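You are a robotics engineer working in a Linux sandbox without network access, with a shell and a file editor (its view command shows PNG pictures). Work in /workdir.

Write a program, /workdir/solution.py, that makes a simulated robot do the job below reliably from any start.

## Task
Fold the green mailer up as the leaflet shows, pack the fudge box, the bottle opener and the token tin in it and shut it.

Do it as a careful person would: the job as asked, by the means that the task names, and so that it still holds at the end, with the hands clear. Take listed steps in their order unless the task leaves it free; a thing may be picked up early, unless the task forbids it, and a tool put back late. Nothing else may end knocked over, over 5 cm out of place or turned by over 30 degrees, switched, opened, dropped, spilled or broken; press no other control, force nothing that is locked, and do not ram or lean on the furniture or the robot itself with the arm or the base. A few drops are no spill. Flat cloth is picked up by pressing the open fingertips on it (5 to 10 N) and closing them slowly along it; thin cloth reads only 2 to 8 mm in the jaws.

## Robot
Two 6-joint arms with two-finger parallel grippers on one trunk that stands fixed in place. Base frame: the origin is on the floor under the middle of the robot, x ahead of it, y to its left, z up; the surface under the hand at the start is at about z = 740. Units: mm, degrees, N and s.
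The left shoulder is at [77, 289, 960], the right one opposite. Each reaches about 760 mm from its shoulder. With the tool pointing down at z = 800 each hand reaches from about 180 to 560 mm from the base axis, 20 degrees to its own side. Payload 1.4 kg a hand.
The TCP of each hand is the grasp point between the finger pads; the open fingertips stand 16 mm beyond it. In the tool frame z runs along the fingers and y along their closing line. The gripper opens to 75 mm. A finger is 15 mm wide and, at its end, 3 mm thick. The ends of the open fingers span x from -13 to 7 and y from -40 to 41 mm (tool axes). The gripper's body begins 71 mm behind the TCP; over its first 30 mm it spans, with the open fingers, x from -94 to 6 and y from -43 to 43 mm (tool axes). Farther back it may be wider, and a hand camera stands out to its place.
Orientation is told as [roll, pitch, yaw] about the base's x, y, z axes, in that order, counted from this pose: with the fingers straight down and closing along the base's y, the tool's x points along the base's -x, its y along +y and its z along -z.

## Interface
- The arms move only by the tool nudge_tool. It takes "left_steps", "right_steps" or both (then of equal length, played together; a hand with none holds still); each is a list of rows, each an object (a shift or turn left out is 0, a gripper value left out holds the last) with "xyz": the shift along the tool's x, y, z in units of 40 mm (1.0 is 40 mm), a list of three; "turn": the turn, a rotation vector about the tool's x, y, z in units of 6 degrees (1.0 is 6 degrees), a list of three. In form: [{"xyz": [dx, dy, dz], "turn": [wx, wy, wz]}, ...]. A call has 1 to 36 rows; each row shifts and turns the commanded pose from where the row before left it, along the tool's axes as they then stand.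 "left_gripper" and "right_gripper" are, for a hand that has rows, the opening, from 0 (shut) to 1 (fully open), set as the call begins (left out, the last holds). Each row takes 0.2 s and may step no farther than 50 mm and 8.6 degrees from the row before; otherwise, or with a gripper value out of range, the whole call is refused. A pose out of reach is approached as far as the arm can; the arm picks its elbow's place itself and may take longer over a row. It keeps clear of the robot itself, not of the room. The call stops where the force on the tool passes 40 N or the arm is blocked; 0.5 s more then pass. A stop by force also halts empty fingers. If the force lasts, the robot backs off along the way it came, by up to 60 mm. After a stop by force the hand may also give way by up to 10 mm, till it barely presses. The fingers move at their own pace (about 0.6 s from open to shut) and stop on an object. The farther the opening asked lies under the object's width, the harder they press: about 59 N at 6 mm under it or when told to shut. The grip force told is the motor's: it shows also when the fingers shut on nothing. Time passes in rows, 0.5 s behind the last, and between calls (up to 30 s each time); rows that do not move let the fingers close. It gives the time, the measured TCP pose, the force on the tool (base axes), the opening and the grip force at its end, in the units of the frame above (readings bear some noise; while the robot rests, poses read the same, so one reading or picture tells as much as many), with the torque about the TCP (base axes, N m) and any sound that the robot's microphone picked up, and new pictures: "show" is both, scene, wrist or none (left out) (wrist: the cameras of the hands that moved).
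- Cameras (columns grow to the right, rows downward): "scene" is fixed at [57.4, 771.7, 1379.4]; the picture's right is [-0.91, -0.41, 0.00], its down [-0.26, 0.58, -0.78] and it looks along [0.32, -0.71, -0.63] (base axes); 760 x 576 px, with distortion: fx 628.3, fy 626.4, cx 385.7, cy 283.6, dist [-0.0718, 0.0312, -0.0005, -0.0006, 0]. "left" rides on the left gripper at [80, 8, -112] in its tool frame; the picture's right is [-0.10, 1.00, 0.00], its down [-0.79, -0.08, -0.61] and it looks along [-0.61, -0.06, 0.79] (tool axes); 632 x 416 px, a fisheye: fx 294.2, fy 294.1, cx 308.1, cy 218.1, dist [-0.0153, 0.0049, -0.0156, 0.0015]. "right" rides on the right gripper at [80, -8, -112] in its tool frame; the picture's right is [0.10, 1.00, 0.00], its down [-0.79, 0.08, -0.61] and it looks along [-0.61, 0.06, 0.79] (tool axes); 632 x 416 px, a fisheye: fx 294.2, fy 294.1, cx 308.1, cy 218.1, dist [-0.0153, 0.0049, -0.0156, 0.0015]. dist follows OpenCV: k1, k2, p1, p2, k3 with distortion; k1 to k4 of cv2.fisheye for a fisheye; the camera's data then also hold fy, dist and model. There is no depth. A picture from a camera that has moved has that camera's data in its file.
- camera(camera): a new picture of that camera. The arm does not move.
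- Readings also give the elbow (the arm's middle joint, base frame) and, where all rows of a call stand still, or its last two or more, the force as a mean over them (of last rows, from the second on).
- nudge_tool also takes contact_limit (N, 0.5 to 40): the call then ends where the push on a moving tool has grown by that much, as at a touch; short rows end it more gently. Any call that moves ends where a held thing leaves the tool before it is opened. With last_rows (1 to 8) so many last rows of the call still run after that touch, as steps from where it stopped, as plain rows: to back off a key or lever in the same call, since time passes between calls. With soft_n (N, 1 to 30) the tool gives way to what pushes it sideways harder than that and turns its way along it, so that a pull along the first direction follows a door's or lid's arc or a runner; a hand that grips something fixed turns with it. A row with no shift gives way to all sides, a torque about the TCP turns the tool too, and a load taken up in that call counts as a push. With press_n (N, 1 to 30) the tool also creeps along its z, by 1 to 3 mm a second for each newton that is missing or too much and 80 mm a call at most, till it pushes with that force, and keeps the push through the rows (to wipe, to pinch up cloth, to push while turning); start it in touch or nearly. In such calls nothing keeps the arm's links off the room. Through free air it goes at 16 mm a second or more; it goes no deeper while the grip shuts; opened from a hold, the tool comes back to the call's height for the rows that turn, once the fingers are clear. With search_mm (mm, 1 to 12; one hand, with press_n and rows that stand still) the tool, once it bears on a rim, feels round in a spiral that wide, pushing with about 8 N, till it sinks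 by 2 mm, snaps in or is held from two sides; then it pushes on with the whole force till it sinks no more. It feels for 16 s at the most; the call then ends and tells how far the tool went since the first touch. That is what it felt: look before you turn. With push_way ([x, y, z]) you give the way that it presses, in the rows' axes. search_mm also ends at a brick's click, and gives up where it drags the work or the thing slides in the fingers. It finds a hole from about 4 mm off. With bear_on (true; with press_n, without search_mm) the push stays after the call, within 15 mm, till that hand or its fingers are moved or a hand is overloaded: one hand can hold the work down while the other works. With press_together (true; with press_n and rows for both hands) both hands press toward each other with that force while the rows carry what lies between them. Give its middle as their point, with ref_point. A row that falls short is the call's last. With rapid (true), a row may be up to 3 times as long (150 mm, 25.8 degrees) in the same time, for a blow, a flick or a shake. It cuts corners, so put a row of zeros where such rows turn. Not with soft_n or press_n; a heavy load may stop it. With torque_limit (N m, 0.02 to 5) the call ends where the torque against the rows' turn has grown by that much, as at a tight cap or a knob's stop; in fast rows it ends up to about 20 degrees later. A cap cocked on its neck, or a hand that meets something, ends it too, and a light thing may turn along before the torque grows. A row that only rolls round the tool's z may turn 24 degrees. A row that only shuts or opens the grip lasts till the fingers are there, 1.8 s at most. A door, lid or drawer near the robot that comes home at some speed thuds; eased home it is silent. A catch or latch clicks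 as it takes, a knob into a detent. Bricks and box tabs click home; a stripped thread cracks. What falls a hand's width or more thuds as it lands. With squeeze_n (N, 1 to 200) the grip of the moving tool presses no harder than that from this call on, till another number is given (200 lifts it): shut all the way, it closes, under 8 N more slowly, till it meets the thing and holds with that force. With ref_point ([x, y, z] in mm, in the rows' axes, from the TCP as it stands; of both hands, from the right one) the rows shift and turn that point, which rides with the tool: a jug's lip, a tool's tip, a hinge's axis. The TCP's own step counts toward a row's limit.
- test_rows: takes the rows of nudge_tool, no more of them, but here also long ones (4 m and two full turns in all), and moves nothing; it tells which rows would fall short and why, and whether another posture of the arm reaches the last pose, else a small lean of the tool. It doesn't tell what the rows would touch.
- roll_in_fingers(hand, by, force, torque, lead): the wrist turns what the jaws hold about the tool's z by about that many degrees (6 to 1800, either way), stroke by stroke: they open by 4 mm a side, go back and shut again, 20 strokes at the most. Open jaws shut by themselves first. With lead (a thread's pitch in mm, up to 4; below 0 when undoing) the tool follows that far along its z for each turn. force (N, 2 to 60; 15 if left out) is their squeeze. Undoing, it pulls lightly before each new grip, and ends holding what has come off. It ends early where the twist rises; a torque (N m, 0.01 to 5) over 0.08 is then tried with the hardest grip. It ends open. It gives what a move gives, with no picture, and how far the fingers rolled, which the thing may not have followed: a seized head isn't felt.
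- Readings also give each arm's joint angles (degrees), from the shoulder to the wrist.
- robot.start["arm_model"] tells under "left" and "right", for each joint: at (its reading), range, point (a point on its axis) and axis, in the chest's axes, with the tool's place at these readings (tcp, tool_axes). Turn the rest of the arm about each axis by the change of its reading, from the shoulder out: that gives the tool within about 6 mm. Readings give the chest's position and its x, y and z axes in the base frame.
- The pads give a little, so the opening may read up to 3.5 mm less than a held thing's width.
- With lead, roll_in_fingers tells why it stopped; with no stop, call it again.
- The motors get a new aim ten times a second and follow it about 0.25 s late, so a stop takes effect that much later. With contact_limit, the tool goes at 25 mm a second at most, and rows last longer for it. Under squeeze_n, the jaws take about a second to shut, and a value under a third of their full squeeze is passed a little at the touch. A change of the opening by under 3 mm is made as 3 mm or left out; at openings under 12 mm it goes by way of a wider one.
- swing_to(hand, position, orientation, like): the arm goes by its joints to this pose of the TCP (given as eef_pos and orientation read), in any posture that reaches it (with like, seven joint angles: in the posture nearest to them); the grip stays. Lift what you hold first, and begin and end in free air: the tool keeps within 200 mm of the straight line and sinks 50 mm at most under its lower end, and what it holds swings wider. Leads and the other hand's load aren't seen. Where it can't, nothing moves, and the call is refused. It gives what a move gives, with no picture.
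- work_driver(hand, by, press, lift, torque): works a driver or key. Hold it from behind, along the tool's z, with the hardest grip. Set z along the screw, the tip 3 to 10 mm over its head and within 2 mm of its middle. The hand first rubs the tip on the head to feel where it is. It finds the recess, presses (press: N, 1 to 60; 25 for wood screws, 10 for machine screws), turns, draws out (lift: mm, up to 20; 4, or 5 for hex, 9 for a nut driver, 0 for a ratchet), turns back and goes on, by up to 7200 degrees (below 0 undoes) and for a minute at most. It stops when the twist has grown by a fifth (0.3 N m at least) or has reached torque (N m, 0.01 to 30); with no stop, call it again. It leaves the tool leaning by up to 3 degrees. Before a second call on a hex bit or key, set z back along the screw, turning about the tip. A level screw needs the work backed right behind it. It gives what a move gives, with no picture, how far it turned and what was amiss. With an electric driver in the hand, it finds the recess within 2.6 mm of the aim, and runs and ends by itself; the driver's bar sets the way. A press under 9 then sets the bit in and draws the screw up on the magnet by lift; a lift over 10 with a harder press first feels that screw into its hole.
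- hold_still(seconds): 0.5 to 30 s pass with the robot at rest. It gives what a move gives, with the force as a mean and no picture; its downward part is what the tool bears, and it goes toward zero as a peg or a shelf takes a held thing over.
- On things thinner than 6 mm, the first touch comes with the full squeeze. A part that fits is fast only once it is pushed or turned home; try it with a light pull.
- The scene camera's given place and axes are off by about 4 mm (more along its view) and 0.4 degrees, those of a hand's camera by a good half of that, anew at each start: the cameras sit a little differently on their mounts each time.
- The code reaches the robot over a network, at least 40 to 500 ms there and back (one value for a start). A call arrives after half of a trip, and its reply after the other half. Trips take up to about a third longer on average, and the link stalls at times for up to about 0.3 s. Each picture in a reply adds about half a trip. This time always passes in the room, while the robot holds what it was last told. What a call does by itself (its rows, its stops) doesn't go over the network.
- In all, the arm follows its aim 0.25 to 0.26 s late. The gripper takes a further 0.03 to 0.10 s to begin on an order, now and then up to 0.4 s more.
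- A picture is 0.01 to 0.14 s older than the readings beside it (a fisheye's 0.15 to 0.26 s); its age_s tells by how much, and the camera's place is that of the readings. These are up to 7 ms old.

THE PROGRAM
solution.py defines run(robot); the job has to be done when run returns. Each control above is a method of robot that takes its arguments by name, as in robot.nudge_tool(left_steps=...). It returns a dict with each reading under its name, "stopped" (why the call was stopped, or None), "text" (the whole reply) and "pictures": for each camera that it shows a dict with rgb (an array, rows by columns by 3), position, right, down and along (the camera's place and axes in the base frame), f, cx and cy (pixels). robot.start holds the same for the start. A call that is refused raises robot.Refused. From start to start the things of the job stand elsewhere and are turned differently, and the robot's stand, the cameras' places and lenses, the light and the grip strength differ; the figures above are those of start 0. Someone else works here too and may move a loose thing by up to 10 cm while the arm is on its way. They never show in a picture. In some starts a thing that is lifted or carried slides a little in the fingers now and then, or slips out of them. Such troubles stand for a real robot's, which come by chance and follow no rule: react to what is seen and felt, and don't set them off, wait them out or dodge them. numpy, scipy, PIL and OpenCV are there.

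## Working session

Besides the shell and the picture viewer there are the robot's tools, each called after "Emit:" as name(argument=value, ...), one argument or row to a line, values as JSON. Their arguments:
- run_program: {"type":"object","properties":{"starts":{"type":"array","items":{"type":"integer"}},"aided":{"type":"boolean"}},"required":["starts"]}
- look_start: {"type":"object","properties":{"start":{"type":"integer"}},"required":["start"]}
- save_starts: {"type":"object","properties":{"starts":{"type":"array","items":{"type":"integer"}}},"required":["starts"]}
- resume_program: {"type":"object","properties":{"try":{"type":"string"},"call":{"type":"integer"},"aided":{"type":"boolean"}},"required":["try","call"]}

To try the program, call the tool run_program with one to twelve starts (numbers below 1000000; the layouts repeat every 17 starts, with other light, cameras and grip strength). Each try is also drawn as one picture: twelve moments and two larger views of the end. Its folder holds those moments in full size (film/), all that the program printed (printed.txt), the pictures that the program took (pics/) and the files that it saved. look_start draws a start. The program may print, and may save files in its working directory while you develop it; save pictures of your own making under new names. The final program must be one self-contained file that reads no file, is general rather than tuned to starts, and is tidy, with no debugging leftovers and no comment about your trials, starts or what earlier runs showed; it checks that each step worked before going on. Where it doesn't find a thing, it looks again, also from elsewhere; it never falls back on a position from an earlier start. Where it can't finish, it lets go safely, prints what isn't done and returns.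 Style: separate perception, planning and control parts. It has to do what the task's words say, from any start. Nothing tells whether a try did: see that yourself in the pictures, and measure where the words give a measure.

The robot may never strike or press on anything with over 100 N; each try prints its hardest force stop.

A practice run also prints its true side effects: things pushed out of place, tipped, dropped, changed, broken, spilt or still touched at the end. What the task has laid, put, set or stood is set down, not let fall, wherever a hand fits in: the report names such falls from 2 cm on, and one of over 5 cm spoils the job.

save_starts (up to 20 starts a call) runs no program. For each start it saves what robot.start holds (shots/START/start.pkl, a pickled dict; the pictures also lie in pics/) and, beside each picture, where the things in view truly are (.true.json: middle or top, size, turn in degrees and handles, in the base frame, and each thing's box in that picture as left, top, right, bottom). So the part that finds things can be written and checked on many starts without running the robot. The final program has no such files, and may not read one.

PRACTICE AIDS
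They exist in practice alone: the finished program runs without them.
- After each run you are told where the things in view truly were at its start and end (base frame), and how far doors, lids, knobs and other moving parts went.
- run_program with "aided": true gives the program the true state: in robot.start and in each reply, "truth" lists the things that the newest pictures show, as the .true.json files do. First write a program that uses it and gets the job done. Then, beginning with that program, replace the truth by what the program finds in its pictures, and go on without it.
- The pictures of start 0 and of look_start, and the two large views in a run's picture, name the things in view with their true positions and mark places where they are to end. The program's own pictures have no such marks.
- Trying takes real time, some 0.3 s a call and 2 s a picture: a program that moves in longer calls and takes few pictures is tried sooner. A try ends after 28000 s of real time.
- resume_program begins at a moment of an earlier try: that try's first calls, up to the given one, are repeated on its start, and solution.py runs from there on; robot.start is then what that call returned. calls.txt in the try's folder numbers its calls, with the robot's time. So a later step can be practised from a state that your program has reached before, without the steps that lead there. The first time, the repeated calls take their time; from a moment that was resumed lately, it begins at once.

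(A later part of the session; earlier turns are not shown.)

Emit:
run_program(
  starts=[235,252,230,213],
  aided=true,
)

```text
start 235: the program ran to its end; ended at 737 s after 366 calls; force stops 1, the hardest at 40 N; side effects: none; picture: runs/067_start235/film.png
truly, at the start (base frame, mm): green mailer middle [497.0, 50.0, 741.0], turned 108.0 degrees; fudge box middle [325.0, 502.0, 748.0], turned 54.0 degrees; green mailer inside top [493.0, 49.0, 743.0], turned 108.0 degrees; bottle opener middle [376.0, -274.0, 748.0], turned -70.0 degrees; token tin middle [330.0, -409.0, 748.0], turned -48.0 degrees; green mailer left lid wing middle [361.0, -111.0, 741.0], turned to 0.0 degrees (shut 90.0, open 0.0); green mailer right lid wing middle [292.0, 99.0, 741.0], turned to 0.0 degrees (shut 90.0, open 0.0); green mailer right back ear middle [375.0, 137.0, 741.0], turned to 0.0 degrees (shut 90.0, open 0.0); green mailer tuck flap middle [246.0, -33.0, 741.0], turned to -0.0 degrees (shut 90.0, open 0.0); green mailer lid middle [327.0, -6.0, 741.0], turned to -0.0 degrees (shut 90.0, open 0.0); green mailer left back ear middle [450.0, -93.0, 741.0], turned to 0.0 degrees (shut 90.0, open 0.0); green mailer back wall middle [411.0, 22.0, 741.0], turned to -0.0 degrees (shut 90.0, open 0.0); green mailer right outer wall middle [457.0, 173.0, 741.0], turned to -0.0 degrees (shut 90.0, open 0.0); green mailer right wall top middle [446.0, 207.0, 741.0], turned to 0.0 degrees (shut 90.0, open 0.0); green mailer right inner wall middle [435.0, 239.0, 741.0], turned to 0.0 degrees (shut 90.0, open 0.0); green mailer left outer wall middle [538.0, -74.0, 741.0], turned to -0.0 degrees (shut 90.0, open 0.0)
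truly, at the end (base frame, mm): green mailer middle [407.0, -1.0, 741.0], turned -91.0 degrees; fudge box middle [325.0, 502.0, 748.0], turned 54.0 degrees; green mailer inside top [411.0, -1.0, 743.0], turned -91.0 degrees; bottle opener middle [456.0, -425.0, 748.0], turned -70.0 degrees; token tin middle [330.0, -409.0, 748.0], turned -48.0 degrees; green mailer left lid wing middle [469.0, 108.0, 863.0], turned to 0.1 degrees (shut 90.0, open 0.0); green mailer right lid wing middle [466.0, -112.0, 863.0], turned to 0.1 degrees (shut 90.0, open 0.0); green mailer left wall top middle [408.0, 94.0, 804.0], turned to 93.6 degrees (shut 90.0, open 0.0); green mailer right wall top middle [406.0, -96.0, 804.0], turned to 93.1 degrees (shut 90.0, open 0.0); green mailer left outer wall middle [409.0, 97.0, 773.0], turned to 89.6 degrees (shut 90.0, open 0.0); green mailer left inner wall middle [408.0, 90.0, 773.0], turned to 85.7 degrees (shut 90.0, open 0.0); green mailer tuck flap middle [461.0, -2.0, 946.0], turned to 15.9 degrees (shut 90.0, open 0.0); green mailer right outer wall middle [406.0, -100.0, 773.0], turned to 89.6 degrees (shut 90.0, open 0.0); green mailer right inner wall middle [406.0, -93.0, 773.0], turned to 86.2 degrees (shut 90.0, open 0.0); green mailer lid middle [468.0, -2.0, 862.0], turned to 0.1 degrees (shut 90.0, open 0.0); green mailer front wall middle [348.0, 0.0, 773.0], turned to 89.3 degrees (shut 90.0, open 0.0)
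truly, parts that move: green mailer left lid wing turns from 90 (shut) to 0 (open) degrees: 0 at the start, 0 to 0.2 on the way, 0.1 at the end; green mailer right lid wing turns from 90 (shut) to 0 (open) degrees: 0 at the start, 0 to 0.2 on the way, 0.1 at the end; green mailer right back ear turns from 90 (shut) to 0 (open) degrees: 0 at the start, -78.8 to 146.1 on the way, 89.5 at the end; green mailer tuck flap turns from 90 (shut) to 0 (open) degrees: -0 at the start, -0 to 46.6 on the way, 15.9 at the end; green mailer lid turns from 90 (shut) to 0 (open) degrees: -0 at the start, -26.6 to 60.3 on the way, 0.1 at the end; green mailer left back ear turns from 90 (shut) to 0 (open) degrees: 0 at the start, -78.8 to 147.2 on the way, 89.5 at the end; green mailer back wall turns from 90 (shut) to 0 (open) degrees: -0 at the start, -0.1 to 161.4 on the way, 88.3 at the end; green mailer right outer wall turns from 90 (shut) to 0 (open) degrees: -0 at the start, -0 to 90.4 on the way, 89.6 at the end
Backing off from the step to turn the blank: stopped in row 6 (right hand): the force on the tool passed its limit at 40 N (the readings are from after the stop); the commanded pose is now the measured one
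done 735

start 252: the program ran to its end; ended at 793 s after 449 calls; force stops 1, the hardest at 40 N; side effects: none; picture: runs/067_start252/film.png
truly, at the start (base frame, mm): green mailer middle [497.0, 50.0, 741.0], turned 108.0 degrees; fudge box middle [325.0, 502.0, 748.0], turned 54.0 degrees; green mailer inside top [493.0, 49.0, 743.0], turned 108.0 degrees; bottle opener middle [376.0, -274.0, 748.0], turned -70.0 degrees; token tin middle [330.0, -409.0, 748.0], turned -48.0 degrees; green mailer right back ear middle [375.0, 137.0, 741.0], turned to 0.0 degrees (shut 90.0, open 0.0); green mailer right lid wing middle [292.0, 99.0, 741.0], turned to 0.0 degrees (shut 90.0, open 0.0); green mailer right wall top middle [446.0, 207.0, 741.0], turned to 0.0 degrees (shut 90.0, open 0.0); green mailer right outer wall middle [457.0, 173.0, 741.0], turned to -0.0 degrees (shut 90.0, open 0.0); green mailer right inner wall middle [435.0, 239.0, 741.0], turned to 0.0 degrees (shut 90.0, open 0.0); green mailer back wall middle [411.0, 22.0, 741.0], turned to -0.0 degrees (shut 90.0, open 0.0); green mailer tuck flap middle [246.0, -33.0, 741.0], turned to -0.0 degrees (shut 90.0, open 0.0); green mailer lid middle [327.0, -6.0, 741.0], turned to -0.0 degrees (shut 90.0, open 0.0); green mailer right front ear middle [544.0, 193.0, 741.0], turned to -0.0 degrees (shut 90.0, open 0.0); green mailer left lid wing middle [361.0, -111.0, 741.0], turned to 0.0 degrees (shut 90.0, open 0.0); green mailer front wall middle [583.0, 78.0, 741.0], turned to 0.0 degrees (shut 90.0, open 0.0)
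truly, at the end (base frame, mm): green mailer middle [406.0, 1.0, 741.0], turned -89.0 degrees; fudge box middle [325.0, 502.0, 748.0], turned 54.0 degrees; green mailer inside top [410.0, 1.0, 743.0], turned -89.0 degrees; bottle opener middle [456.0, -423.0, 748.0], turned -70.0 degrees; token tin middle [330.0, -409.0, 748.0], turned -48.0 degrees; green mailer left lid wing middle [475.0, 112.0, 862.0], turned to 0.2 degrees (shut 90.0, open 0.0); green mailer right lid wing middle [478.0, -109.0, 862.0], turned to 0.1 degrees (shut 90.0, open 0.0); green mailer left wall top middle [405.0, 96.0, 804.0], turned to 93.6 degrees (shut 90.0, open 0.0); green mailer right wall top middle [407.0, -94.0, 804.0], turned to 93.2 degrees (shut 90.0, open 0.0); green mailer left outer wall middle [405.0, 99.0, 773.0], turned to 89.6 degrees (shut 90.0, open 0.0); green mailer left inner wall middle [405.0, 92.0, 773.0], turned to 85.7 degrees (shut 90.0, open 0.0); green mailer right outer wall middle [407.0, -98.0, 773.0], turned to 89.6 degrees (shut 90.0, open 0.0); green mailer left back ear middle [438.0, 96.0, 772.0], turned to 89.5 degrees (shut 90.0, open 0.0); green mailer right inner wall middle [407.0, -91.0, 773.0], turned to 86.2 degrees (shut 90.0, open 0.0); green mailer tuck flap middle [485.0, 2.0, 945.0], turned to 16.1 degrees (shut 90.0, open 0.0); green mailer lid middle [476.0, 1.0, 861.0], turned to -10.1 degrees (shut 90.0, open 0.0)
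truly, parts that move: green mailer right back ear turns from 90 (shut) to 0 (open) degrees: 0 at the start, -74.4 to 145.1 on the way, 89.5 at the end; green mailer right lid wing turns from 90 (shut) to 0 (open) degrees: 0 at the start, -0.1 to 0.2 on the way, 0.1 at the end; green mailer right wall top turns from 90 (shut) to 0 (open) degrees: 0 at the start, -0.2 to 98.7 on the way, 93.2 at the end; green mailer right outer wall turns from 90 (shut) to 0 (open) degrees: -0 at the start, -0 to 90.4 on the way, 89.6 at the end; green mailer right inner wall turns from 90 (shut) to 0 (open) degrees: 0 at the start, 0 to 112.2 on the way, 86.2 at the end; green mailer back wall turns from 90 (shut) to 0 (open) degrees: -0 at the start, -0.1 to 160 on the way, 89.2 at the end; green mailer tuck flap turns from 90 (shut) to 0 (open) degrees: -0 at the start, -0.1 to 44.8 on the way, 16.1 at the end; green mailer lid turns from 90 (shut) to 0 (open) degrees: -0 at the start, -26.2 to 13.1 on the way, -10.1 at the end
Backing off from the step to turn the blank: stopped in row 7 (right hand): the force on the tool passed its limit at 40 N (the readings are from after the stop); the commanded pose is now the measured one
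done 793

start 230: the program ran to its end; ended at 693 s after 421 calls; force stops 1, the hardest at 40 N; side effects: none; picture: runs/067_start230/film.png
truly, at the start (base frame, mm): green mailer middle [465.0, -42.0, 741.0], turned -127.0 degrees; fudge box middle [629.0, 309.0, 748.0], turned -124.0 degrees; green mailer inside top [468.0, -44.0, 743.0], turned -127.0 degrees; bottle opener middle [508.0, -359.0, 748.0], turned 39.0 degrees; token tin middle [377.0, -327.0, 748.0], turned -23.0 degrees; green mailer right inner wall middle [346.0, -201.0, 741.0], turned to 0.0 degrees (shut 90.0, open 0.0); green mailer right wall top middle [367.0, -174.0, 741.0], turned to 0.0 degrees (shut 90.0, open 0.0); green mailer right outer wall middle [387.0, -146.0, 741.0], turned to -0.0 degrees (shut 90.0, open 0.0); green mailer right front ear middle [321.0, -86.0, 741.0], turned to -0.0 degrees (shut 90.0, open 0.0); green mailer right back ear middle [464.0, -192.0, 741.0], turned to 0.0 degrees (shut 90.0, open 0.0); green mailer right lid wing middle [544.0, -238.0, 741.0], turned to 0.0 degrees (shut 90.0, open 0.0); green mailer front wall middle [392.0, 12.0, 741.0], turned to 0.0 degrees (shut 90.0, open 0.0); green mailer back wall middle [538.0, -96.0, 741.0], turned to -0.0 degrees (shut 90.0, open 0.0); green mailer left front ear middle [466.0, 109.0, 741.0], turned to -0.0 degrees (shut 90.0, open 0.0); green mailer lid middle [609.0, -149.0, 741.0], turned to -0.0 degrees (shut 90.0, open 0.0); green mailer left outer wall middle [542.0, 63.0, 741.0], turned to -0.0 degrees (shut 90.0, open 0.0)
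truly, at the end (base frame, mm): green mailer middle [413.0, -10.0, 742.0], turned -93.0 degrees; fudge box middle [422.0, 482.0, 748.0], turned -125.0 degrees; green mailer inside top [417.0, -10.0, 743.0], turned -93.0 degrees; bottle opener middle [452.0, -432.0, 748.0], turned 35.0 degrees; token tin middle [379.0, -386.0, 748.0], turned -23.0 degrees; green mailer right lid wing middle [477.0, -124.0, 862.0], turned to 0.2 degrees (shut 90.0, open 0.0); green mailer left lid wing middle [489.0, 97.0, 862.0], turned to 0.2 degrees (shut 90.0, open 0.0); green mailer right wall top middle [408.0, -105.0, 804.0], turned to 93.5 degrees (shut 90.0, open 0.0); green mailer left wall top middle [418.0, 85.0, 804.0], turned to 94.9 degrees (shut 90.0, open 0.0); green mailer right outer wall middle [407.0, -108.0, 773.0], turned to 89.6 degrees (shut 90.0, open 0.0); green mailer right inner wall middle [408.0, -101.0, 773.0], turned to 85.9 degrees (shut 90.0, open 0.0); green mailer left outer wall middle [418.0, 89.0, 773.0], turned to 89.6 degrees (shut 90.0, open 0.0); green mailer left inner wall middle [417.0, 82.0, 773.0], turned to 85.5 degrees (shut 90.0, open 0.0); green mailer tuck flap middle [493.0, -14.0, 945.0], turned to 12.2 degrees (shut 90.0, open 0.0); green mailer lid middle [483.0, -13.0, 861.0], turned to -10.0 degrees (shut 90.0, open 0.0); green mailer front wall middle [353.0, -7.0, 773.0], turned to 89.3 degrees (shut 90.0, open 0.0)
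truly, parts that move: green mailer right inner wall turns from 90 (shut) to 0 (open) degrees: 0 at the start, 0 to 112.9 on the way, 85.9 at the end; green mailer right wall top turns from 90 (shut) to 0 (open) degrees: 0 at the start, -0.2 to 98.2 on the way, 93.5 at the end; green mailer right outer wall turns from 90 (shut) to 0 (open) degrees: -0 at the start, -0.1 to 90.5 on the way, 89.6 at the end; green mailer right front ear turns from 90 (shut) to 0 (open) degrees: -0 at the start, -69 to 147.5 on the way, 89.5 at the end; green mailer right back ear turns from 90 (shut) to 0 (open) degrees: 0 at the start, -75 to 143.9 on the way, 89.5 at the end; green mailer right lid wing turns from 90 (shut) to 0 (open) degrees: 0 at the start, 0 to 0.3 on the way, 0.2 at the end; green mailer front wall turns from 90 (shut) to 0 (open) degrees: 0 at the start, -0.1 to 161.4 on the way, 89.3 at the end; green mailer back wall turns from 90 (shut) to 0 (open) degrees: -0 at the start, -0 to 160.2 on the way, 89.2 at the end
Backing off from the step to clear the space: stopped in row 2 (left hand): the force on the tool passed its limit at 40 N (the readings are from after the stop); the commanded pose is now the measured one
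done 693

start 213: the program ran to its end; ended at 860 s after 409 calls; force stops 0; side effects: none; picture: runs/067_start213/film.png
truly, at the start (base frame, mm): green mailer middle [465.0, -42.0, 741.0], turned -127.0 degrees; fudge box middle [629.0, 309.0, 748.0], turned -124.0 degrees; green mailer inside top [468.0, -44.0, 743.0], turned -127.0 degrees; bottle opener middle [508.0, -359.0, 748.0], turned 39.0 degrees; token tin middle [377.0, -327.0, 748.0], turned -23.0 degrees; green mailer right inner wall middle [346.0, -201.0, 741.0], turned to 0.0 degrees (shut 90.0, open 0.0); green mailer right wall top middle [367.0, -174.0, 741.0], turned to 0.0 degrees (shut 90.0, open 0.0); green mailer right outer wall middle [387.0, -146.0, 741.0], turned to -0.0 degrees (shut 90.0, open 0.0); green mailer right front ear middle [321.0, -86.0, 741.0], turned to -0.0 degrees (shut 90.0, open 0.0); green mailer right back ear middle [464.0, -192.0, 741.0], turned to 0.0 degrees (shut 90.0, open 0.0); green mailer front wall middle [392.0, 12.0, 741.0], turned to 0.0 degrees (shut 90.0, open 0.0); green mailer right lid wing middle [544.0, -238.0, 741.0], turned to 0.0 degrees (shut 90.0, open 0.0); green mailer back wall middle [538.0, -96.0, 741.0], turned to -0.0 degrees (shut 90.0, open 0.0); green mailer left front ear middle [466.0, 109.0, 741.0], turned to -0.0 degrees (shut 90.0, open 0.0); green mailer lid middle [609.0, -149.0, 741.0], turned to -0.0 degrees (shut 90.0, open 0.0); green mailer left outer wall middle [542.0, 63.0, 741.0], turned to -0.0 degrees (shut 90.0, open 0.0)
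truly, at the end (base frame, mm): green mailer middle [413.0, 0.0, 742.0], turned -91.0 degrees; fudge box middle [421.0, 485.0, 748.0], turned -123.0 degrees; green mailer inside top [417.0, 0.0, 743.0], turned -91.0 degrees; bottle opener middle [451.0, -431.0, 748.0], turned 36.0 degrees; token tin middle [378.0, -385.0, 748.0], turned -23.0 degrees; green mailer left lid wing middle [486.0, 110.0, 861.0], turned to 0.1 degrees (shut 90.0, open 0.0); green mailer right lid wing middle [483.0, -111.0, 861.0], turned to 0.1 degrees (shut 90.0, open 0.0); green mailer left wall top middle [414.0, 95.0, 804.0], turned to 94.9 degrees (shut 90.0, open 0.0); green mailer right wall top middle [412.0, -95.0, 804.0], turned to 93.3 degrees (shut 90.0, open 0.0); green mailer left outer wall middle [414.0, 99.0, 773.0], turned to 89.6 degrees (shut 90.0, open 0.0); green mailer right outer wall middle [412.0, -98.0, 773.0], turned to 89.6 degrees (shut 90.0, open 0.0); green mailer left inner wall middle [414.0, 92.0, 773.0], turned to 85.5 degrees (shut 90.0, open 0.0); green mailer right inner wall middle [412.0, -91.0, 773.0], turned to 86.1 degrees (shut 90.0, open 0.0); green mailer left back ear middle [447.0, 95.0, 772.0], turned to 89.5 degrees (shut 90.0, open 0.0); green mailer tuck flap middle [491.0, -1.0, 945.0], turned to 20.8 degrees (shut 90.0, open 0.0); green mailer lid middle [484.0, 0.0, 861.0], turned to -10.7 degrees (shut 90.0, open 0.0)
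truly, parts that move: green mailer right inner wall turns from 90 (shut) to 0 (open) degrees: 0 at the start, 0 to 110.7 on the way, 86.1 at the end; green mailer right wall top turns from 90 (shut) to 0 (open) degrees: 0 at the start, -0.2 to 99.1 on the way, 93.3 at the end; green mailer right outer wall turns from 90 (shut) to 0 (open) degrees: -0 at the start, -0.1 to 90.4 on the way, 89.6 at the end; green mailer right front ear turns from 90 (shut) to 0 (open) degrees: -0 at the start, -73.3 to 151.2 on the way, 89.5 at the end; green mailer right back ear turns from 90 (shut) to 0 (open) degrees: 0 at the start, -74 to 146.9 on the way, 89.5 at the end; green mailer front wall turns from 90 (shut) to 0 (open) degrees: 0 at the start, -0.1 to 161.8 on the way, 89.3 at the end; green mailer right lid wing turns from 90 (shut) to 0 (open) degrees: 0 at the start, 0 to 0.2 on the way, 0.1 at the end; green mailer back wall turns from 90 (shut) to 0 (open) degrees: -0 at the start, -0.1 to 159.9 on the way, 89.3 at the end
done 858
```

```bash
cd /workdir; for s in 235 252 230 213; do echo "#### $s"; sed -n '/^== 09/,$p' runs/067_start$s/log.txt | grep -E "^==|rolling -[2-9]|near|shut|tilt|dragged|open|pressed|call|STOP|TXT|SEEN|FAILED" | sed -E 's/ back ear=[-0-9.]+//g;s/ front ear=[-0-9.]+//g;s/ outer=/o=/g;s/ top=/t=/g;s/ inner=/i=/g;s/ (tuck flap|lid|back|front)=[-0-9.]+//g;s/ [LR] / /g;s/ q \[.*\] lag \[.*\]//' | cut -c1-190 | head -48; done
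```

```text
#### 235
== 09 roll the right side 558.1
      call 570.0 right tip [398.7, -39.5, 746.4] F [-6.7, -4.7, 25.7] 27 push [0.0, 0.0, -18.0] None
      call 571.9 right tip [398.8, -39.6, 746.4] F [-6.4, -4.3, 25.3] 26 push [0.0, 0.0, -18.0] None
      call 582.2 right tip [399.8, -39.6, 746.3] F [-7.1, -4.9, 26.1] 27 push [0.0, 0.0, -18.0] None
      call 583.5 right tip [399.8, -39.6, 746.3] F [-6.4, -4.0, 25.8] 27 push [0.0, 0.0, -18.0] None
      call 618.9 left tip [397.2, 48.4, 745.2] F [-6.0, 3.9, 25.1] 26 push [0.0, 0.0, -18.0] None
      call 622.4 left tip [396.3, 47.7, 745.2] F [-6.0, 5.7, 26.2] 27 push [-0.0, -1.0, -18.0] None
      call 624.0 left tip [396.4, 47.7, 745.2] F [-6.7, 5.3, 26.7] 28 push [-0.0, -1.0, -18.0] None
      call 626.4 left tip [396.1, 47.1, 745.1] F [-6.4, 5.8, 26.0] 27 push [-0.0, -2.0, -18.0] None
626.4 rolling -2.0 [92.1, -18.8, 69.7] lag [0.6, 8.8, 0.8] w 46.8 F [27, 5] L M=[404.0, 2.0, 741.0, -90.0, 0] R Ri=9.1 Ro=90.4 Rt=41.9
      call 629.3 left tip [397.1, 48.0, 745.2] F [-7.2, 5.8, 27.1] 29 push [-0.0, -1.0, -18.0] None
      call 631.0 left tip [397.2, 47.8, 745.3] F [-6.2, 4.9, 26.9] 28 push [-0.0, -0.4, -18.0] None
      call 632.9 left tip [397.2, 47.7, 745.2] F [-6.3, 4.8, 27.0] 28 push [-0.0, -0.5, -18.0] None
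      call 634.7 left tip [397.3, 47.6, 745.3] F [-6.6, 4.8, 27.5] 29 push [-0.0, -0.5, -18.0] None
      call 636.4 left tip [397.3, 47.5, 745.3] F [-7.7, 4.2, 26.9] 28 push [-0.0, -0.5, -18.0] None
636.4 near [85.0, -8.6, 22.9] lag [1.5, -1.4, -3.6] w 27.5 F [28, 9] L M=[404.0, 1.0, 741.0, -90.0, 0] R Ri=60.1 Ro=90.4 Rt=99.0
      call 638.5 left tip [397.4, 47.3, 745.3] F [-6.8, 5.3, 28.4] 30 push [-0.0, -0.5, -18.0] None
638.5 shut [93.3, -6.9, 23.3] lag [1.7, -3.1, 1.7] w 8.3 F [29, 8] L M=[405.0, 2.0, 741.0, -90.0, 0] R Ri=111.6 Ro=90.0 Rt=68.5
      call 641.1 left tip [398.2, 47.6, 745.1] F [-6.3, 4.2, 27.6] 29 push [-0.0, -0.5, -18.0] None
641.1 tilt [95.7, -6.6, 24.2] lag [-0.7, -3.4, -1.7] w 9.9 F [28, 12] L M=[405.0, 1.0, 741.0, -90.0, 0] R Ri=106.3 Ro=90.4 Rt=73.9
  TXT 642.9 heard: click, click
      call 642.9 left tip [398.3, 47.4, 745.0] F [-6.7, 4.1, 27.1] 28 push [-0.0, -0.5, -18.0] None
642.9 dragged [95.7, -6.1, 19.1] lag [-0.7, -3.9, -4.4] w 9.7 F [28, 25] L M=[405.0, 1.0, 741.0, -90.0, 0] R Ri=100.0 Ro=90.4 Rt=80.3
      call 644.4 left tip [398.2, 47.4, 745.1] F [-6.5, 4.7, 28.9] 30 push [-0.0, -0.5, -18.0] None
      call 646.7 left tip [398.2, 47.3, 745.2] F [-6.7, 4.4, 27.3] 28 push [-0.0, -0.5, -18.0] None
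646.7 open [92.4, -8.3, 26.5] lag [2.6, -1.8, 0.5] w 45.4 F [28, 5] L M=[405.0, 1.0, 741.0, -90.0, 0] R Ri=98.7 Ro=89.6 Rt=80.5
      call 648.3 left tip [398.3, 47.3, 745.2] F [-5.9, 4.5, 26.7] 28 push [-0.0, -0.5, -18.0] None
      call 651.0 left tip [398.2, 47.2, 745.2] F [-6.2, 4.9, 26.7] 28 push [-0.0, -0.5, -18.0] None
      call 652.5 left tip [398.4, 47.1, 745.2] F [-5.4, 4.8, 27.1] 28 push [-0.0, -0.5, -18.0] None
      call 654.6 left tip [398.7, 47.1, 745.2] F [-5.7, 5.1, 26.5] 28 push [-0.0, -0.5, -18.0] None
654.6 pressed [87.8, -8.5, 65.8] lag [3.2, -1.5, -0.8] w 0.0 F [27, 22] L M=[405.0, 1.0, 741.0, -90.0, 0] R Ri=86.3 Ro=90.4 Rt=94.1
660.6 SEEN [415.2, 5.2] -89.9 front:88 back:89 Ro:90 Rt:90 cpu 0.3
== 10 roll the left side 660.6
      call 689.6 right tip [401.7, -41.7, 746.0] F [-6.7, -4.0, 26.6] 28 push [0.0, 0.0, -18.0] None
      call 693.2 right tip [400.6, -40.5, 745.8] F [-6.9, -5.2, 27.4] 29 push [0.0, 1.0, -18.0] None
      call 694.7 right tip [400.6, -40.5, 745.8] F [-6.5, -5.4, 28.3] 30 push [0.0, 1.0, -18.0] None
      call 697.3 right tip [401.4, -41.1, 745.8] F [-6.7, -6.0, 27.0] 28 push [0.0, 2.0, -18.0] None
697.3 rolling -2.0 [93.8, -20.9, 67.2] lag [-1.0, 10.9, 3.3] w 47.3 F [5, 28] L Li=9.1 Lo=90.4 Lt=41.6 M=[406.0, -3.0, 741.0, -91.0, 0] R Ri=86.1 Ro=89.6 Rt=93.2
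      call 700.2 right tip [402.1, -41.2, 745.8] F [-5.5, -4.9, 27.9] 29 push [0.0, 1.0, -18.0] None
      call 702.1 right tip [402.5, -41.1, 745.9] F [-6.1, -4.6, 27.0] 28 push [0.0, 0.1, -18.0] None
      call 704.0 right tip [401.8, -40.3, 745.8] F [-6.6, -5.2, 27.0] 28 push [0.0, 0.4, -18.0] None
      call 705.7 right tip [403.0, -41.6, 746.1] F [-5.8, -4.4, 27.4] 28 push [0.0, 0.1, -18.0] None
      call 707.4 right tip [403.0, -41.5, 746.1] F [-6.5, -4.8, 26.9] 28 push [0.0, 0.1, -18.0] None
707.4 near [83.1, -7.6, 21.7] lag [3.5, -2.4, -2.4] w 28.1 F [8, 28] L Li=59.3 Lo=90.4 Lt=99.5 M=[406.0, -3.0, 741.0, -91.0, 0] R Ri=86.1 Ro=89.6 Rt=93.2
      call 709.5 right tip [403.5, -40.8, 746.3] F [-5.8, -4.3, 26.6] 28 push [0.0, 0.1, -18.0] None
709.5 shut [92.1, -6.7, 22.7] lag [2.9, -3.3, 2.3] w 8.5 F [10, 27] L Li=107.9 Lo=89.9 Lt=72.2 M=[407.0, -2.0, 741.0, -91.0, 0] R Ri=86.2 Ro=89.6 Rt=93.2
      call 712.1 right tip [403.7, -40.8, 746.2] F [-5.7, -4.2, 27.3] 28 push [0.0, 0.1, -18.0] None
712.1 tilt [96.4, -6.8, 22.1] lag [-1.3, -3.2, 0.4] w 9.9 F [13, 28] L Li=102.6 Lo=90.4 Lt=77.6 M=[407.0, -2.0, 741.0, -91.0, 0] R Ri=86.2 Ro=89.6 Rt=93.2
#### 252
== 09 roll the right side 628.8
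      call 683.1 left tip [397.9, 41.7, 745.1] F [-6.0, 4.2, 26.3] 27 push [0.0, 0.0, -18.0] None
      call 686.5 left tip [397.8, 41.4, 745.0] F [-7.0, 5.4, 27.6] 29 push [-0.0, -1.0, -18.0] None
      call 687.6 left tip [397.8, 41.2, 745.0] F [-6.6, 5.1, 27.6] 29 push [-0.0, -1.0, -18.0] None
      call 689.9 left tip [396.9, 40.3, 745.2] F [-6.6, 6.1, 26.5] 28 push [-0.0, -2.0, -18.0] None
689.9 rolling -2.0 [91.0, -17.1, 71.4] lag [1.8, 7.1, -0.9] w 47.5 F [27, 5] L M=[404.0, 0.0, 741.0, -90.0, 0] R Ri=8.7 Ro=90.4 Rt=39.6
      call 692.6 left tip [397.5, 40.7, 745.1] F [-5.5, 4.7, 27.3] 28 push [-0.0, -1.0, -18.0] None
      call 694.2 left tip [398.4, 41.9, 744.9] F [-5.7, 4.0, 28.1] 29 push [-0.0, -0.0, -18.0] None
      call 695.9 left tip [398.5, 42.0, 744.9] F [-6.4, 3.9, 27.2] 28 push [0.0, 0.4, -18.0] None
      call 697.9 left tip [398.6, 42.0, 744.9] F [-5.4, 3.2, 27.1] 28 push [0.0, 0.9, -18.0] None
      call 699.5 left tip [398.7, 42.0, 745.0] F [-5.4, 3.5, 26.8] 28 push [0.0, 0.9, -18.0] None
699.5 near [82.7, -7.7, 21.2] lag [3.8, -2.3, -1.9] w 28.3 F [27, 7] L M=[404.0, 0.0, 741.0, -90.0, 0] R Ri=60.3 Ro=90.4 Rt=98.7
      call 701.4 left tip [398.8, 42.1, 745.0] F [-5.7, 3.4, 27.3] 28 push [0.0, 0.9, -18.0] None
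701.4 shut [91.5, -6.1, 21.1] lag [3.5, -3.9, 3.9] w 8.4 F [28, 9] L M=[404.0, 0.0, 741.0, -90.0, 0] R Ri=112.2 Ro=90.0 Rt=67.9
      call 703.8 left tip [398.9, 42.0, 745.0] F [-5.5, 3.9, 26.9] 28 push [0.0, 0.9, -18.0] None
703.8 tilt [96.2, -6.7, 21.4] lag [-1.2, -3.3, 1.1] w 9.8 F [27, 11] L M=[404.0, 0.0, 741.0, -90.0, 0] R Ri=106.9 Ro=90.4 Rt=73.2
  TXT 705.6 heard: click, click
      call 705.6 left tip [399.0, 41.9, 745.0] F [-5.9, 4.5, 26.7] 28 push [0.0, 0.9, -18.0] None
705.6 dragged [94.9, -6.8, 7.6] lag [0.1, -3.2, 7.1] w 9.7 F [27, 16] L M=[404.0, 0.0, 741.0, -90.0, 0] R Ri=98.8 Ro=90.4 Rt=81.6
      call 706.9 left tip [399.1, 41.9, 745.0] F [-6.2, 4.3, 27.6] 29 push [0.0, 0.9, -18.0] None
      call 708.4 left tip [399.0, 41.9, 745.1] F [-5.7, 3.9, 26.7] 28 push [0.0, 0.9, -18.0] None
708.4 open [95.3, -9.2, 24.2] lag [-0.3, -0.8, 2.8] w 44.5 F [27, 4] L M=[404.0, 0.0, 741.0, -90.0, 0] R Ri=97.7 Ro=89.6 Rt=81.6
      call 709.8 left tip [399.1, 41.9, 745.1] F [-5.1, 3.2, 26.2] 27 push [0.0, 0.9, -18.0] None
      call 712.3 left tip [399.1, 41.7, 745.1] F [-5.9, 3.6, 26.0] 27 push [0.0, 0.9, -18.0] None
      call 713.4 left tip [399.2, 41.7, 745.1] F [-5.4, 3.4, 26.9] 28 push [0.0, 0.9, -18.0] None
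      call 714.5 left tip [399.2, 41.7, 745.1] F [-5.8, 3.0, 25.9] 27 push [0.0, 0.9, -18.0] None
      call 715.7 left tip [399.2, 41.6, 745.1] F [-4.7, 3.9, 26.5] 27 push [0.0, 0.9, -18.0] None
      call 717.0 left tip [399.3, 41.6, 745.1] F [-5.6, 4.5, 26.2] 27 push [0.0, 0.9, -18.0] None
      call 718.9 left tip [399.7, 41.4, 745.1] F [-5.6, 3.6, 25.8] 27 push [0.0, 0.9, -18.0] None
718.9 pressed [88.6, -7.7, 66.8] lag [2.4, -2.3, -1.8] w 0.0 F [26, 20] L M=[405.0, -1.0, 741.0, -90.0, 0] R Ri=86.3 Ro=90.4 Rt=94.1
725.2 SEEN [415.6, 3.7] -89.4 front:88 back:89 Ro:90 Rt:90 cpu 0.3
== 10 roll the left side 725.2
      call 751.9 right tip [403.5, -38.8, 746.5] F [-6.1, -3.7, 25.7] 27 push [0.0, 0.0, -18.0] None
      call 755.2 right tip [402.8, -37.7, 746.3] F [-5.8, -5.1, 26.5] 28 push [-0.0, 1.0, -18.0] None
      call 756.4 right tip [403.0, -37.8, 746.3] F [-5.9, -4.8, 27.2] 28 push [-0.0, 1.0, -18.0] None
      call 758.7 right tip [402.6, -37.5, 746.1] F [-6.4, -6.0, 26.2] 28 push [-0.0, 2.0, -18.0] None
758.7 rolling -2.0 [92.9, -18.0, 67.0] lag [-0.1, 8.0, 3.5] w 47.3 F [5, 27] L Li=8.8 Lo=90.4 Lt=40.5 M=[405.0, -4.0, 741.0, -91.0, 0] R Ri=85.9 Ro=89.6 Rt=93.4
      call 761.5 right tip [402.8, -37.2, 746.2] F [-6.2, -5.6, 27.2] 28 push [-0.0, 1.0, -18.0] None
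      call 763.2 right tip [403.8, -38.2, 746.4] F [-6.8, -5.1, 27.0] 28 push [0.0, -0.1, -18.0] None
      call 764.9 right tip [403.8, -38.1, 746.4] F [-6.5, -4.6, 27.2] 28 push [0.0, -0.2, -18.0] None
      call 766.5 right tip [403.9, -38.1, 746.4] F [-7.0, -5.5, 27.1] 29 push [0.0, -0.6, -18.0] None
      call 768.0 right tip [404.0, -38.0, 746.4] F [-7.4, -4.2, 26.4] 28 push [0.0, -0.6, -18.0] None
768.0 near [82.8, -8.0, 23.2] lag [3.7, -2.0, -4.0] w 26.6 F [9, 27] L Li=59.6 Lo=90.4 Lt=99.3 M=[406.0, -4.0, 741.0, -91.0, 0] R Ri=85.9 Ro=89.6 Rt=93.4
      call 769.9 right tip [404.1, -37.9, 746.4] F [-7.0, -5.6, 27.0] 28 push [0.0, -0.6, -18.0] None
769.9 shut [90.8, -6.4, 23.7] lag [4.2, -3.6, 1.3] w 8.5 F [7, 28] L Li=108.2 Lo=89.9 Lt=71.9 M=[406.0, -3.0, 741.0, -91.0, 0] R Ri=86.0 Ro=89.6 Rt=93.3
      call 772.4 right tip [404.5, -38.0, 746.6] F [-6.6, -4.8, 26.9] 28 push [0.0, -0.6, -18.0] None
772.4 tilt [96.1, -7.0, 23.2] lag [-1.0, -3.0, -0.7] w 9.8 F [13, 28] L Li=103.2 Lo=90.4 Lt=77.1 M=[406.0, -3.0, 741.0, -91.0, 0] R Ri=86.0 Ro=89.6 Rt=93.3
  TXT 774.7 heard: click, click
#### 230
== 09 roll the right side 543.9
      call 551.0 right tip [398.7, -43.0, 745.4] F [-4.6, -3.3, 26.1] 27 push [0.0, 0.0, -18.0] None
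      call 553.5 right tip [398.8, -42.8, 745.4] F [-6.2, -4.7, 26.3] 27 push [0.0, 0.0, -18.0] None
      call 555.1 right tip [398.8, -42.9, 745.3] F [-7.9, -5.6, 25.7] 27 push [0.0, 0.0, -18.0] None
      call 556.5 right tip [398.8, -42.8, 745.3] F [-8.3, -5.3, 25.6] 27 push [0.0, 0.0, -18.0] None
      call 559.5 right tip [399.1, -42.7, 745.3] F [-7.8, -5.8, 25.7] 27 push [0.0, 0.0, -18.0] None
      call 560.8 right tip [399.0, -42.6, 745.3] F [-8.3, -5.6, 25.8] 28 push [0.0, 0.0, -18.0] None
      call 562.0 right tip [399.0, -42.5, 745.4] F [-7.9, -5.3, 26.5] 28 push [0.0, 0.0, -18.0] None
      call 563.4 right tip [399.1, -42.5, 745.4] F [-7.8, -6.1, 26.3] 28 push [0.0, 0.0, -18.0] None
      call 564.3 right tip [399.1, -42.4, 745.4] F [-7.6, -5.6, 26.6] 28 push [0.0, 0.0, -18.0] None
      call 565.3 right tip [399.1, -42.5, 745.4] F [-8.0, -5.4, 25.8] 28 push [0.0, 0.0, -18.0] None
      call 566.3 right tip [399.2, -42.5, 745.4] F [-8.4, -5.9, 24.8] 27 push [0.0, 0.0, -18.0] None
      call 568.5 right tip [398.8, -41.8, 745.6] F [-7.3, -6.7, 25.2] 27 push [0.0, 0.0, -18.0] None
      call 597.4 left tip [400.1, 45.7, 744.2] F [-5.5, 3.0, 25.5] 26 push [-0.0, -1.0, -18.0] None
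      call 598.6 left tip [400.2, 45.7, 744.2] F [-5.5, 3.9, 25.7] 27 push [-0.0, -1.0, -18.0] None
600.9 rolling -2.0 [90.8, -14.4, 72.2] lag [1.9, 4.4, -1.7] w 46.7 F [25, 5] L M=[413.0, -1.0, 741.0, -91.0, 0] R Ri=9.4 Ro=90.5 Rt=38.1
      call 603.5 left tip [400.1, 45.1, 744.2] F [-5.7, 4.2, 25.1] 26 push [-0.0, -1.0, -18.0] None
      call 605.1 left tip [400.4, 45.3, 744.1] F [-6.5, 4.0, 25.8] 27 push [-0.0, -0.4, -18.0] None
      call 606.7 left tip [400.5, 45.4, 744.1] F [-6.7, 4.3, 25.8] 27 push [-0.0, -0.4, -18.0] None
      call 608.1 left tip [400.5, 45.3, 744.1] F [-6.5, 4.6, 26.8] 28 push [-0.0, -0.4, -18.0] None
      call 609.5 left tip [400.5, 45.3, 744.1] F [-6.6, 4.7, 27.1] 28 push [-0.0, -0.4, -18.0] None
609.5 near [83.8, -7.2, 21.4] lag [2.7, -2.8, -2.1] w 27.8 F [28, 7] L M=[413.0, -1.0, 741.0, -91.0, 0] R Ri=61.1 Ro=90.3 Rt=98.2
      call 611.3 left tip [400.6, 45.3, 744.1] F [-6.6, 5.0, 27.8] 29 push [-0.0, -0.4, -18.0] None
611.3 shut [93.4, -5.5, 21.3] lag [1.6, -4.5, 3.7] w 8.4 F [28, 9] L M=[414.0, -1.0, 741.0, -91.0, 0] R Ri=112.9 Ro=90.1 Rt=67.1
      call 613.6 left tip [400.8, 45.4, 744.0] F [-6.5, 4.5, 25.5] 27 push [-0.0, -0.4, -18.0] None
613.6 tilt [94.7, -6.2, 21.7] lag [0.3, -3.8, 0.9] w 9.5 F [26, 10] L M=[414.0, -1.0, 741.0, -91.0, 0] R Ri=108.6 Ro=90.4 Rt=71.5
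  TXT 615.1 heard: click, click
      call 615.1 left tip [401.1, 45.4, 744.0] F [-7.0, 4.3, 27.9] 29 push [-0.0, -0.4, -18.0] None
615.1 dragged [94.9, -5.4, 8.4] lag [0.1, -4.6, 6.3] w 9.6 F [29, 16] L M=[414.0, -1.0, 741.0, -91.0, 0] R Ri=100.4 Ro=90.4 Rt=79.9
      call 616.5 left tip [400.9, 45.3, 744.0] F [-7.0, 4.4, 26.9] 28 push [-0.0, -0.4, -18.0] None
      call 618.0 left tip [401.0, 45.3, 744.0] F [-6.0, 5.0, 26.7] 28 push [-0.0, -0.4, -18.0] None
618.0 open [95.7, -5.6, 25.1] lag [-0.7, -4.4, 1.8] w 45.2 F [27, 5] L M=[414.0, -1.0, 741.0, -91.0, 0] R Ri=99.2 Ro=89.6 Rt=80.0
      call 619.2 left tip [401.0, 45.2, 744.0] F [-6.4, 4.9, 25.9] 27 push [-0.0, -0.4, -18.0] None
      call 621.6 left tip [401.0, 45.2, 744.0] F [-6.2, 4.5, 26.2] 27 push [-0.0, -0.4, -18.0] None
      call 622.8 left tip [401.1, 45.1, 744.0] F [-6.5, 4.4, 27.2] 28 push [-0.0, -0.4, -18.0] None
      call 624.6 left tip [401.2, 44.9, 743.9] F [-6.7, 5.7, 26.3] 28 push [-0.0, -0.4, -18.0] None
624.6 pressed [84.6, -6.8, 62.7] lag [6.4, -3.2, 2.3] w 0.0 F [27, 16] L M=[414.0, -2.0, 741.0, -91.0, 0] R Ri=85.8 Ro=89.9 Rt=94.7
630.5 SEEN [414.5, 0.5] -91.4 front:88 back:89 Ro:90 Rt:90 cpu 0.3
== 10 roll the left side 630.5
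      call 657.9 right tip [399.3, -42.3, 745.5] F [-5.1, -3.6, 25.8] 27 push [0.0, 1.0, -18.0] None
      call 658.9 right tip [399.3, -42.1, 745.5] F [-5.0, -4.4, 25.7] 27 push [0.0, 1.0, -18.0] None
      call 661.0 right tip [399.3, -42.1, 745.4] F [-6.6, -5.6, 24.6] 26 push [0.1, 2.0, -18.0] None
661.0 rolling -2.0 [92.0, -15.4, 71.2] lag [0.8, 5.4, -0.7] w 47.5 F [5, 26] L Li=9.6 Lo=90.4 Lt=36.3 M=[412.0, -10.0, 741.0, -93.0, 0] R Ri=85.8 Ro=89.6 Rt=93.6
      call 663.6 right tip [399.8, -42.4, 745.6] F [-4.9, -4.2, 25.7] 27 push [0.0, 1.0, -18.0] None
      call 665.2 right tip [400.3, -43.2, 745.4] F [-5.1, -3.9, 27.4] 28 push [-0.0, -0.2, -18.0] None
      call 666.8 right tip [400.0, -42.9, 745.4] F [-6.2, -4.2, 26.0] 27 push [-0.0, -0.5, -18.0] None
      call 668.2 right tip [400.3, -43.1, 745.4] F [-5.9, -4.4, 26.2] 27 push [-0.0, -0.7, -18.0] None
      call 669.6 right tip [400.4, -43.1, 745.4] F [-5.4, -4.6, 26.4] 27 push [-0.0, -0.7, -18.0] None
#### 213
== 09 roll the right side 671.2
      call 696.8 right tip [396.6, -36.0, 745.8] F [-6.1, -4.4, 25.8] 27 push [0.0, 0.0, -18.0] None
      call 738.5 left tip [396.3, 47.8, 743.4] F [-5.0, 3.4, 27.0] 28 push [0.0, -1.0, -18.0] None
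      call 740.1 left tip [396.3, 47.8, 743.4] F [-5.2, 4.0, 26.6] 27 push [0.0, -1.0, -18.0] None
      call 742.6 left tip [396.9, 48.1, 743.4] F [-5.3, 4.5, 25.8] 27 push [0.0, -2.0, -18.0] None
742.6 rolling -2.0 [90.9, -16.8, 70.8] lag [1.9, 6.8, -0.3] w 46.8 F [26, 5] L M=[408.0, 4.0, 741.0, -90.0, 0] R Ri=8.8 Ro=90.4 Rt=43.5
      call 745.8 left tip [396.6, 47.7, 743.3] F [-4.6, 4.1, 27.0] 28 push [0.0, -1.0, -18.0] None
      call 747.8 left tip [396.9, 48.0, 743.4] F [-5.0, 4.1, 26.9] 28 push [0.0, -0.8, -18.0] None
      call 749.8 left tip [396.0, 46.7, 743.6] F [-5.3, 4.2, 25.8] 27 push [0.0, -1.2, -18.0] None
      call 751.6 left tip [396.5, 47.3, 743.5] F [-6.7, 5.4, 25.9] 27 push [0.0, -1.5, -18.0] None
      call 753.4 left tip [396.5, 47.1, 743.5] F [-6.8, 4.7, 25.6] 27 push [0.0, -1.5, -18.0] None
753.4 near [85.3, -7.2, 21.4] lag [1.2, -2.8, -2.2] w 28.3 F [26, 9] L M=[409.0, 3.0, 741.0, -90.0, 0] R Ri=60.0 Ro=90.4 Rt=99.0
      call 755.6 left tip [396.8, 46.8, 743.5] F [-7.2, 5.4, 25.8] 27 push [0.0, -1.5, -18.0] None
755.6 shut [94.0, -6.2, 21.3] lag [1.0, -3.8, 3.7] w 8.4 F [27, 8] L M=[409.0, 3.0, 741.0, -90.0, 0] R Ri=110.7 Ro=90.0 Rt=69.4
      call 758.3 left tip [397.2, 46.9, 743.3] F [-6.4, 5.7, 26.8] 28 push [0.0, -1.5, -18.0] None
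758.3 tilt [96.3, -5.8, 21.2] lag [-1.3, -4.2, 1.3] w 9.8 F [28, 10] L M=[409.0, 3.0, 741.0, -90.0, 0] R Ri=105.8 Ro=90.4 Rt=74.4
  TXT 760.3 heard: click, click
      call 760.3 left tip [397.4, 46.8, 743.2] F [-6.8, 4.8, 26.0] 27 push [0.0, -1.5, -18.0] None
760.3 dragged [96.4, -4.9, 12.6] lag [-1.4, -5.1, 2.1] w 9.6 F [27, 20] L M=[409.0, 3.0, 741.0, -90.0, 0] R Ri=99.6 Ro=90.4 Rt=80.8
      call 762.0 left tip [397.4, 46.8, 743.2] F [-6.9, 5.2, 26.4] 28 push [0.0, -1.5, -18.0] None
      call 763.8 left tip [397.4, 46.7, 743.3] F [-7.2, 6.3, 26.0] 28 push [0.0, -1.5, -18.0] None
763.8 open [96.5, -10.9, 22.8] lag [-1.5, 0.9, 4.2] w 45.4 F [27, 4] L M=[409.0, 3.0, 741.0, -90.0, 0] R Ri=98.4 Ro=89.6 Rt=80.8
      call 765.6 left tip [397.4, 46.5, 743.3] F [-6.7, 5.4, 25.8] 27 push [0.0, -1.5, -18.0] None
      call 768.4 left tip [397.5, 46.6, 743.4] F [-6.1, 5.4, 25.1] 26 push [0.0, -1.5, -18.0] None
      call 769.8 left tip [397.5, 46.5, 743.4] F [-6.3, 5.3, 25.3] 27 push [0.0, -1.5, -18.0] None
      call 771.3 left tip [397.6, 46.5, 743.4] F [-6.2, 5.0, 25.3] 27 push [0.0, -1.5, -18.0] None
773.6 pressed [86.8, -7.9, 64.5] lag [4.2, -2.1, 0.5] w 0.0 F [25, 20] L M=[410.0, 2.0, 741.0, -90.0, 0] R Ri=86.4 Ro=90.4 Rt=94.0
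779.8 SEEN [414.5, 6.5] -89.9 front:95 back:90 Ro:90 Rt:90 cpu 0.2
== 10 roll the left side 779.8
      call 813.8 right tip [403.1, -37.3, 745.7] F [-4.4, -4.2, 26.8] 27 push [0.0, 1.0, -18.0] None
      call 815.4 right tip [403.2, -37.1, 745.7] F [-4.9, -4.3, 25.9] 27 push [0.0, 1.0, -18.0] None
818.3 rolling -2.0 [92.8, -19.1, 69.4] lag [-0.0, 9.1, 1.0] w 46.6 F [5, 25] L Li=9.0 Lo=90.4 Lt=39.2 M=[412.0, -1.0, 741.0, -91.0, 0] R Ri=85.9 Ro=89.6 Rt=93.4
      call 821.3 right tip [403.5, -36.6, 745.8] F [-4.8, -4.6, 26.4] 27 push [0.0, 1.0, -18.0] None
      call 823.2 right tip [404.3, -37.2, 746.0] F [-4.4, -3.7, 26.5] 27 push [0.0, 0.0, -18.0] None
      call 825.2 right tip [403.5, -36.5, 745.9] F [-5.9, -5.0, 25.7] 27 push [0.0, 0.3, -18.0] None
      call 827.1 right tip [404.1, -37.2, 745.9] F [-5.2, -4.3, 25.9] 27 push [0.0, 0.1, -18.0] None
      call 828.9 right tip [403.5, -36.3, 745.8] F [-5.0, -5.7, 26.0] 27 push [0.0, 0.1, -18.0] None
828.9 near [83.2, -8.7, 20.7] lag [3.3, -1.3, -1.4] w 28.1 F [7, 27] L Li=59.3 Lo=90.4 Lt=99.5 M=[412.0, -1.0, 741.0, -91.0, 0] R Ri=85.9 Ro=89.6 Rt=93.4
      call 831.1 right tip [403.7, -36.0, 745.9] F [-5.8, -5.1, 25.4] 27 push [0.0, 0.1, -18.0] None
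831.1 shut [92.7, -7.3, 21.6] lag [2.3, -2.7, 3.4] w 8.4 F [9, 26] L Li=108.0 Lo=89.9 Lt=72.1 M=[413.0, 0.0, 741.0, -91.0, 0] R Ri=86.0 Ro=89.6 Rt=93.4
      call 833.8 right tip [403.9, -35.8, 745.8] F [-5.8, -4.9, 24.9] 26 push [0.0, 0.1, -18.0] None
833.8 tilt [95.6, -7.9, 20.9] lag [-0.6, -2.1, 1.7] w 9.8 F [12, 26] L Li=103.1 Lo=90.4 Lt=77.1 M=[413.0, 0.0, 741.0, -91.0, 0] R Ri=86.0 Ro=89.6 Rt=93.4
  TXT 835.7 heard: click, click
      call 835.7 right tip [404.2, -35.8, 745.6] F [-4.8, -3.5, 25.7] 26 push [0.0, 0.1, -18.0] None
835.7 dragged [95.3, -6.7, 11.5] lag [-0.3, -3.3, 3.2] w 9.8 F [20, 26] L Li=100.7 Lo=90.4 Lt=79.6 M=[413.0, 0.0, 741.0, -91.0, 0] R Ri=86.0 Ro=89.6 Rt=93.4
      call 837.3 right tip [404.2, -35.8, 745.6] F [-6.0, -5.0, 26.8] 28 push [0.0, 0.1, -18.0] None
      call 839.9 right tip [404.2, -35.7, 745.7] F [-5.5, -5.8, 26.0] 27 push [0.0, 0.1, -18.0] None
839.9 open [93.3, -8.0, 24.8] lag [1.7, -2.0, 2.2] w 45.4 F [5, 27] L Li=99.4 Lo=89.6 Lt=79.9 M=[413.0, 0.0, 741.0, -91.0, 0] R Ri=86.1 Ro=89.6 Rt=93.3
```

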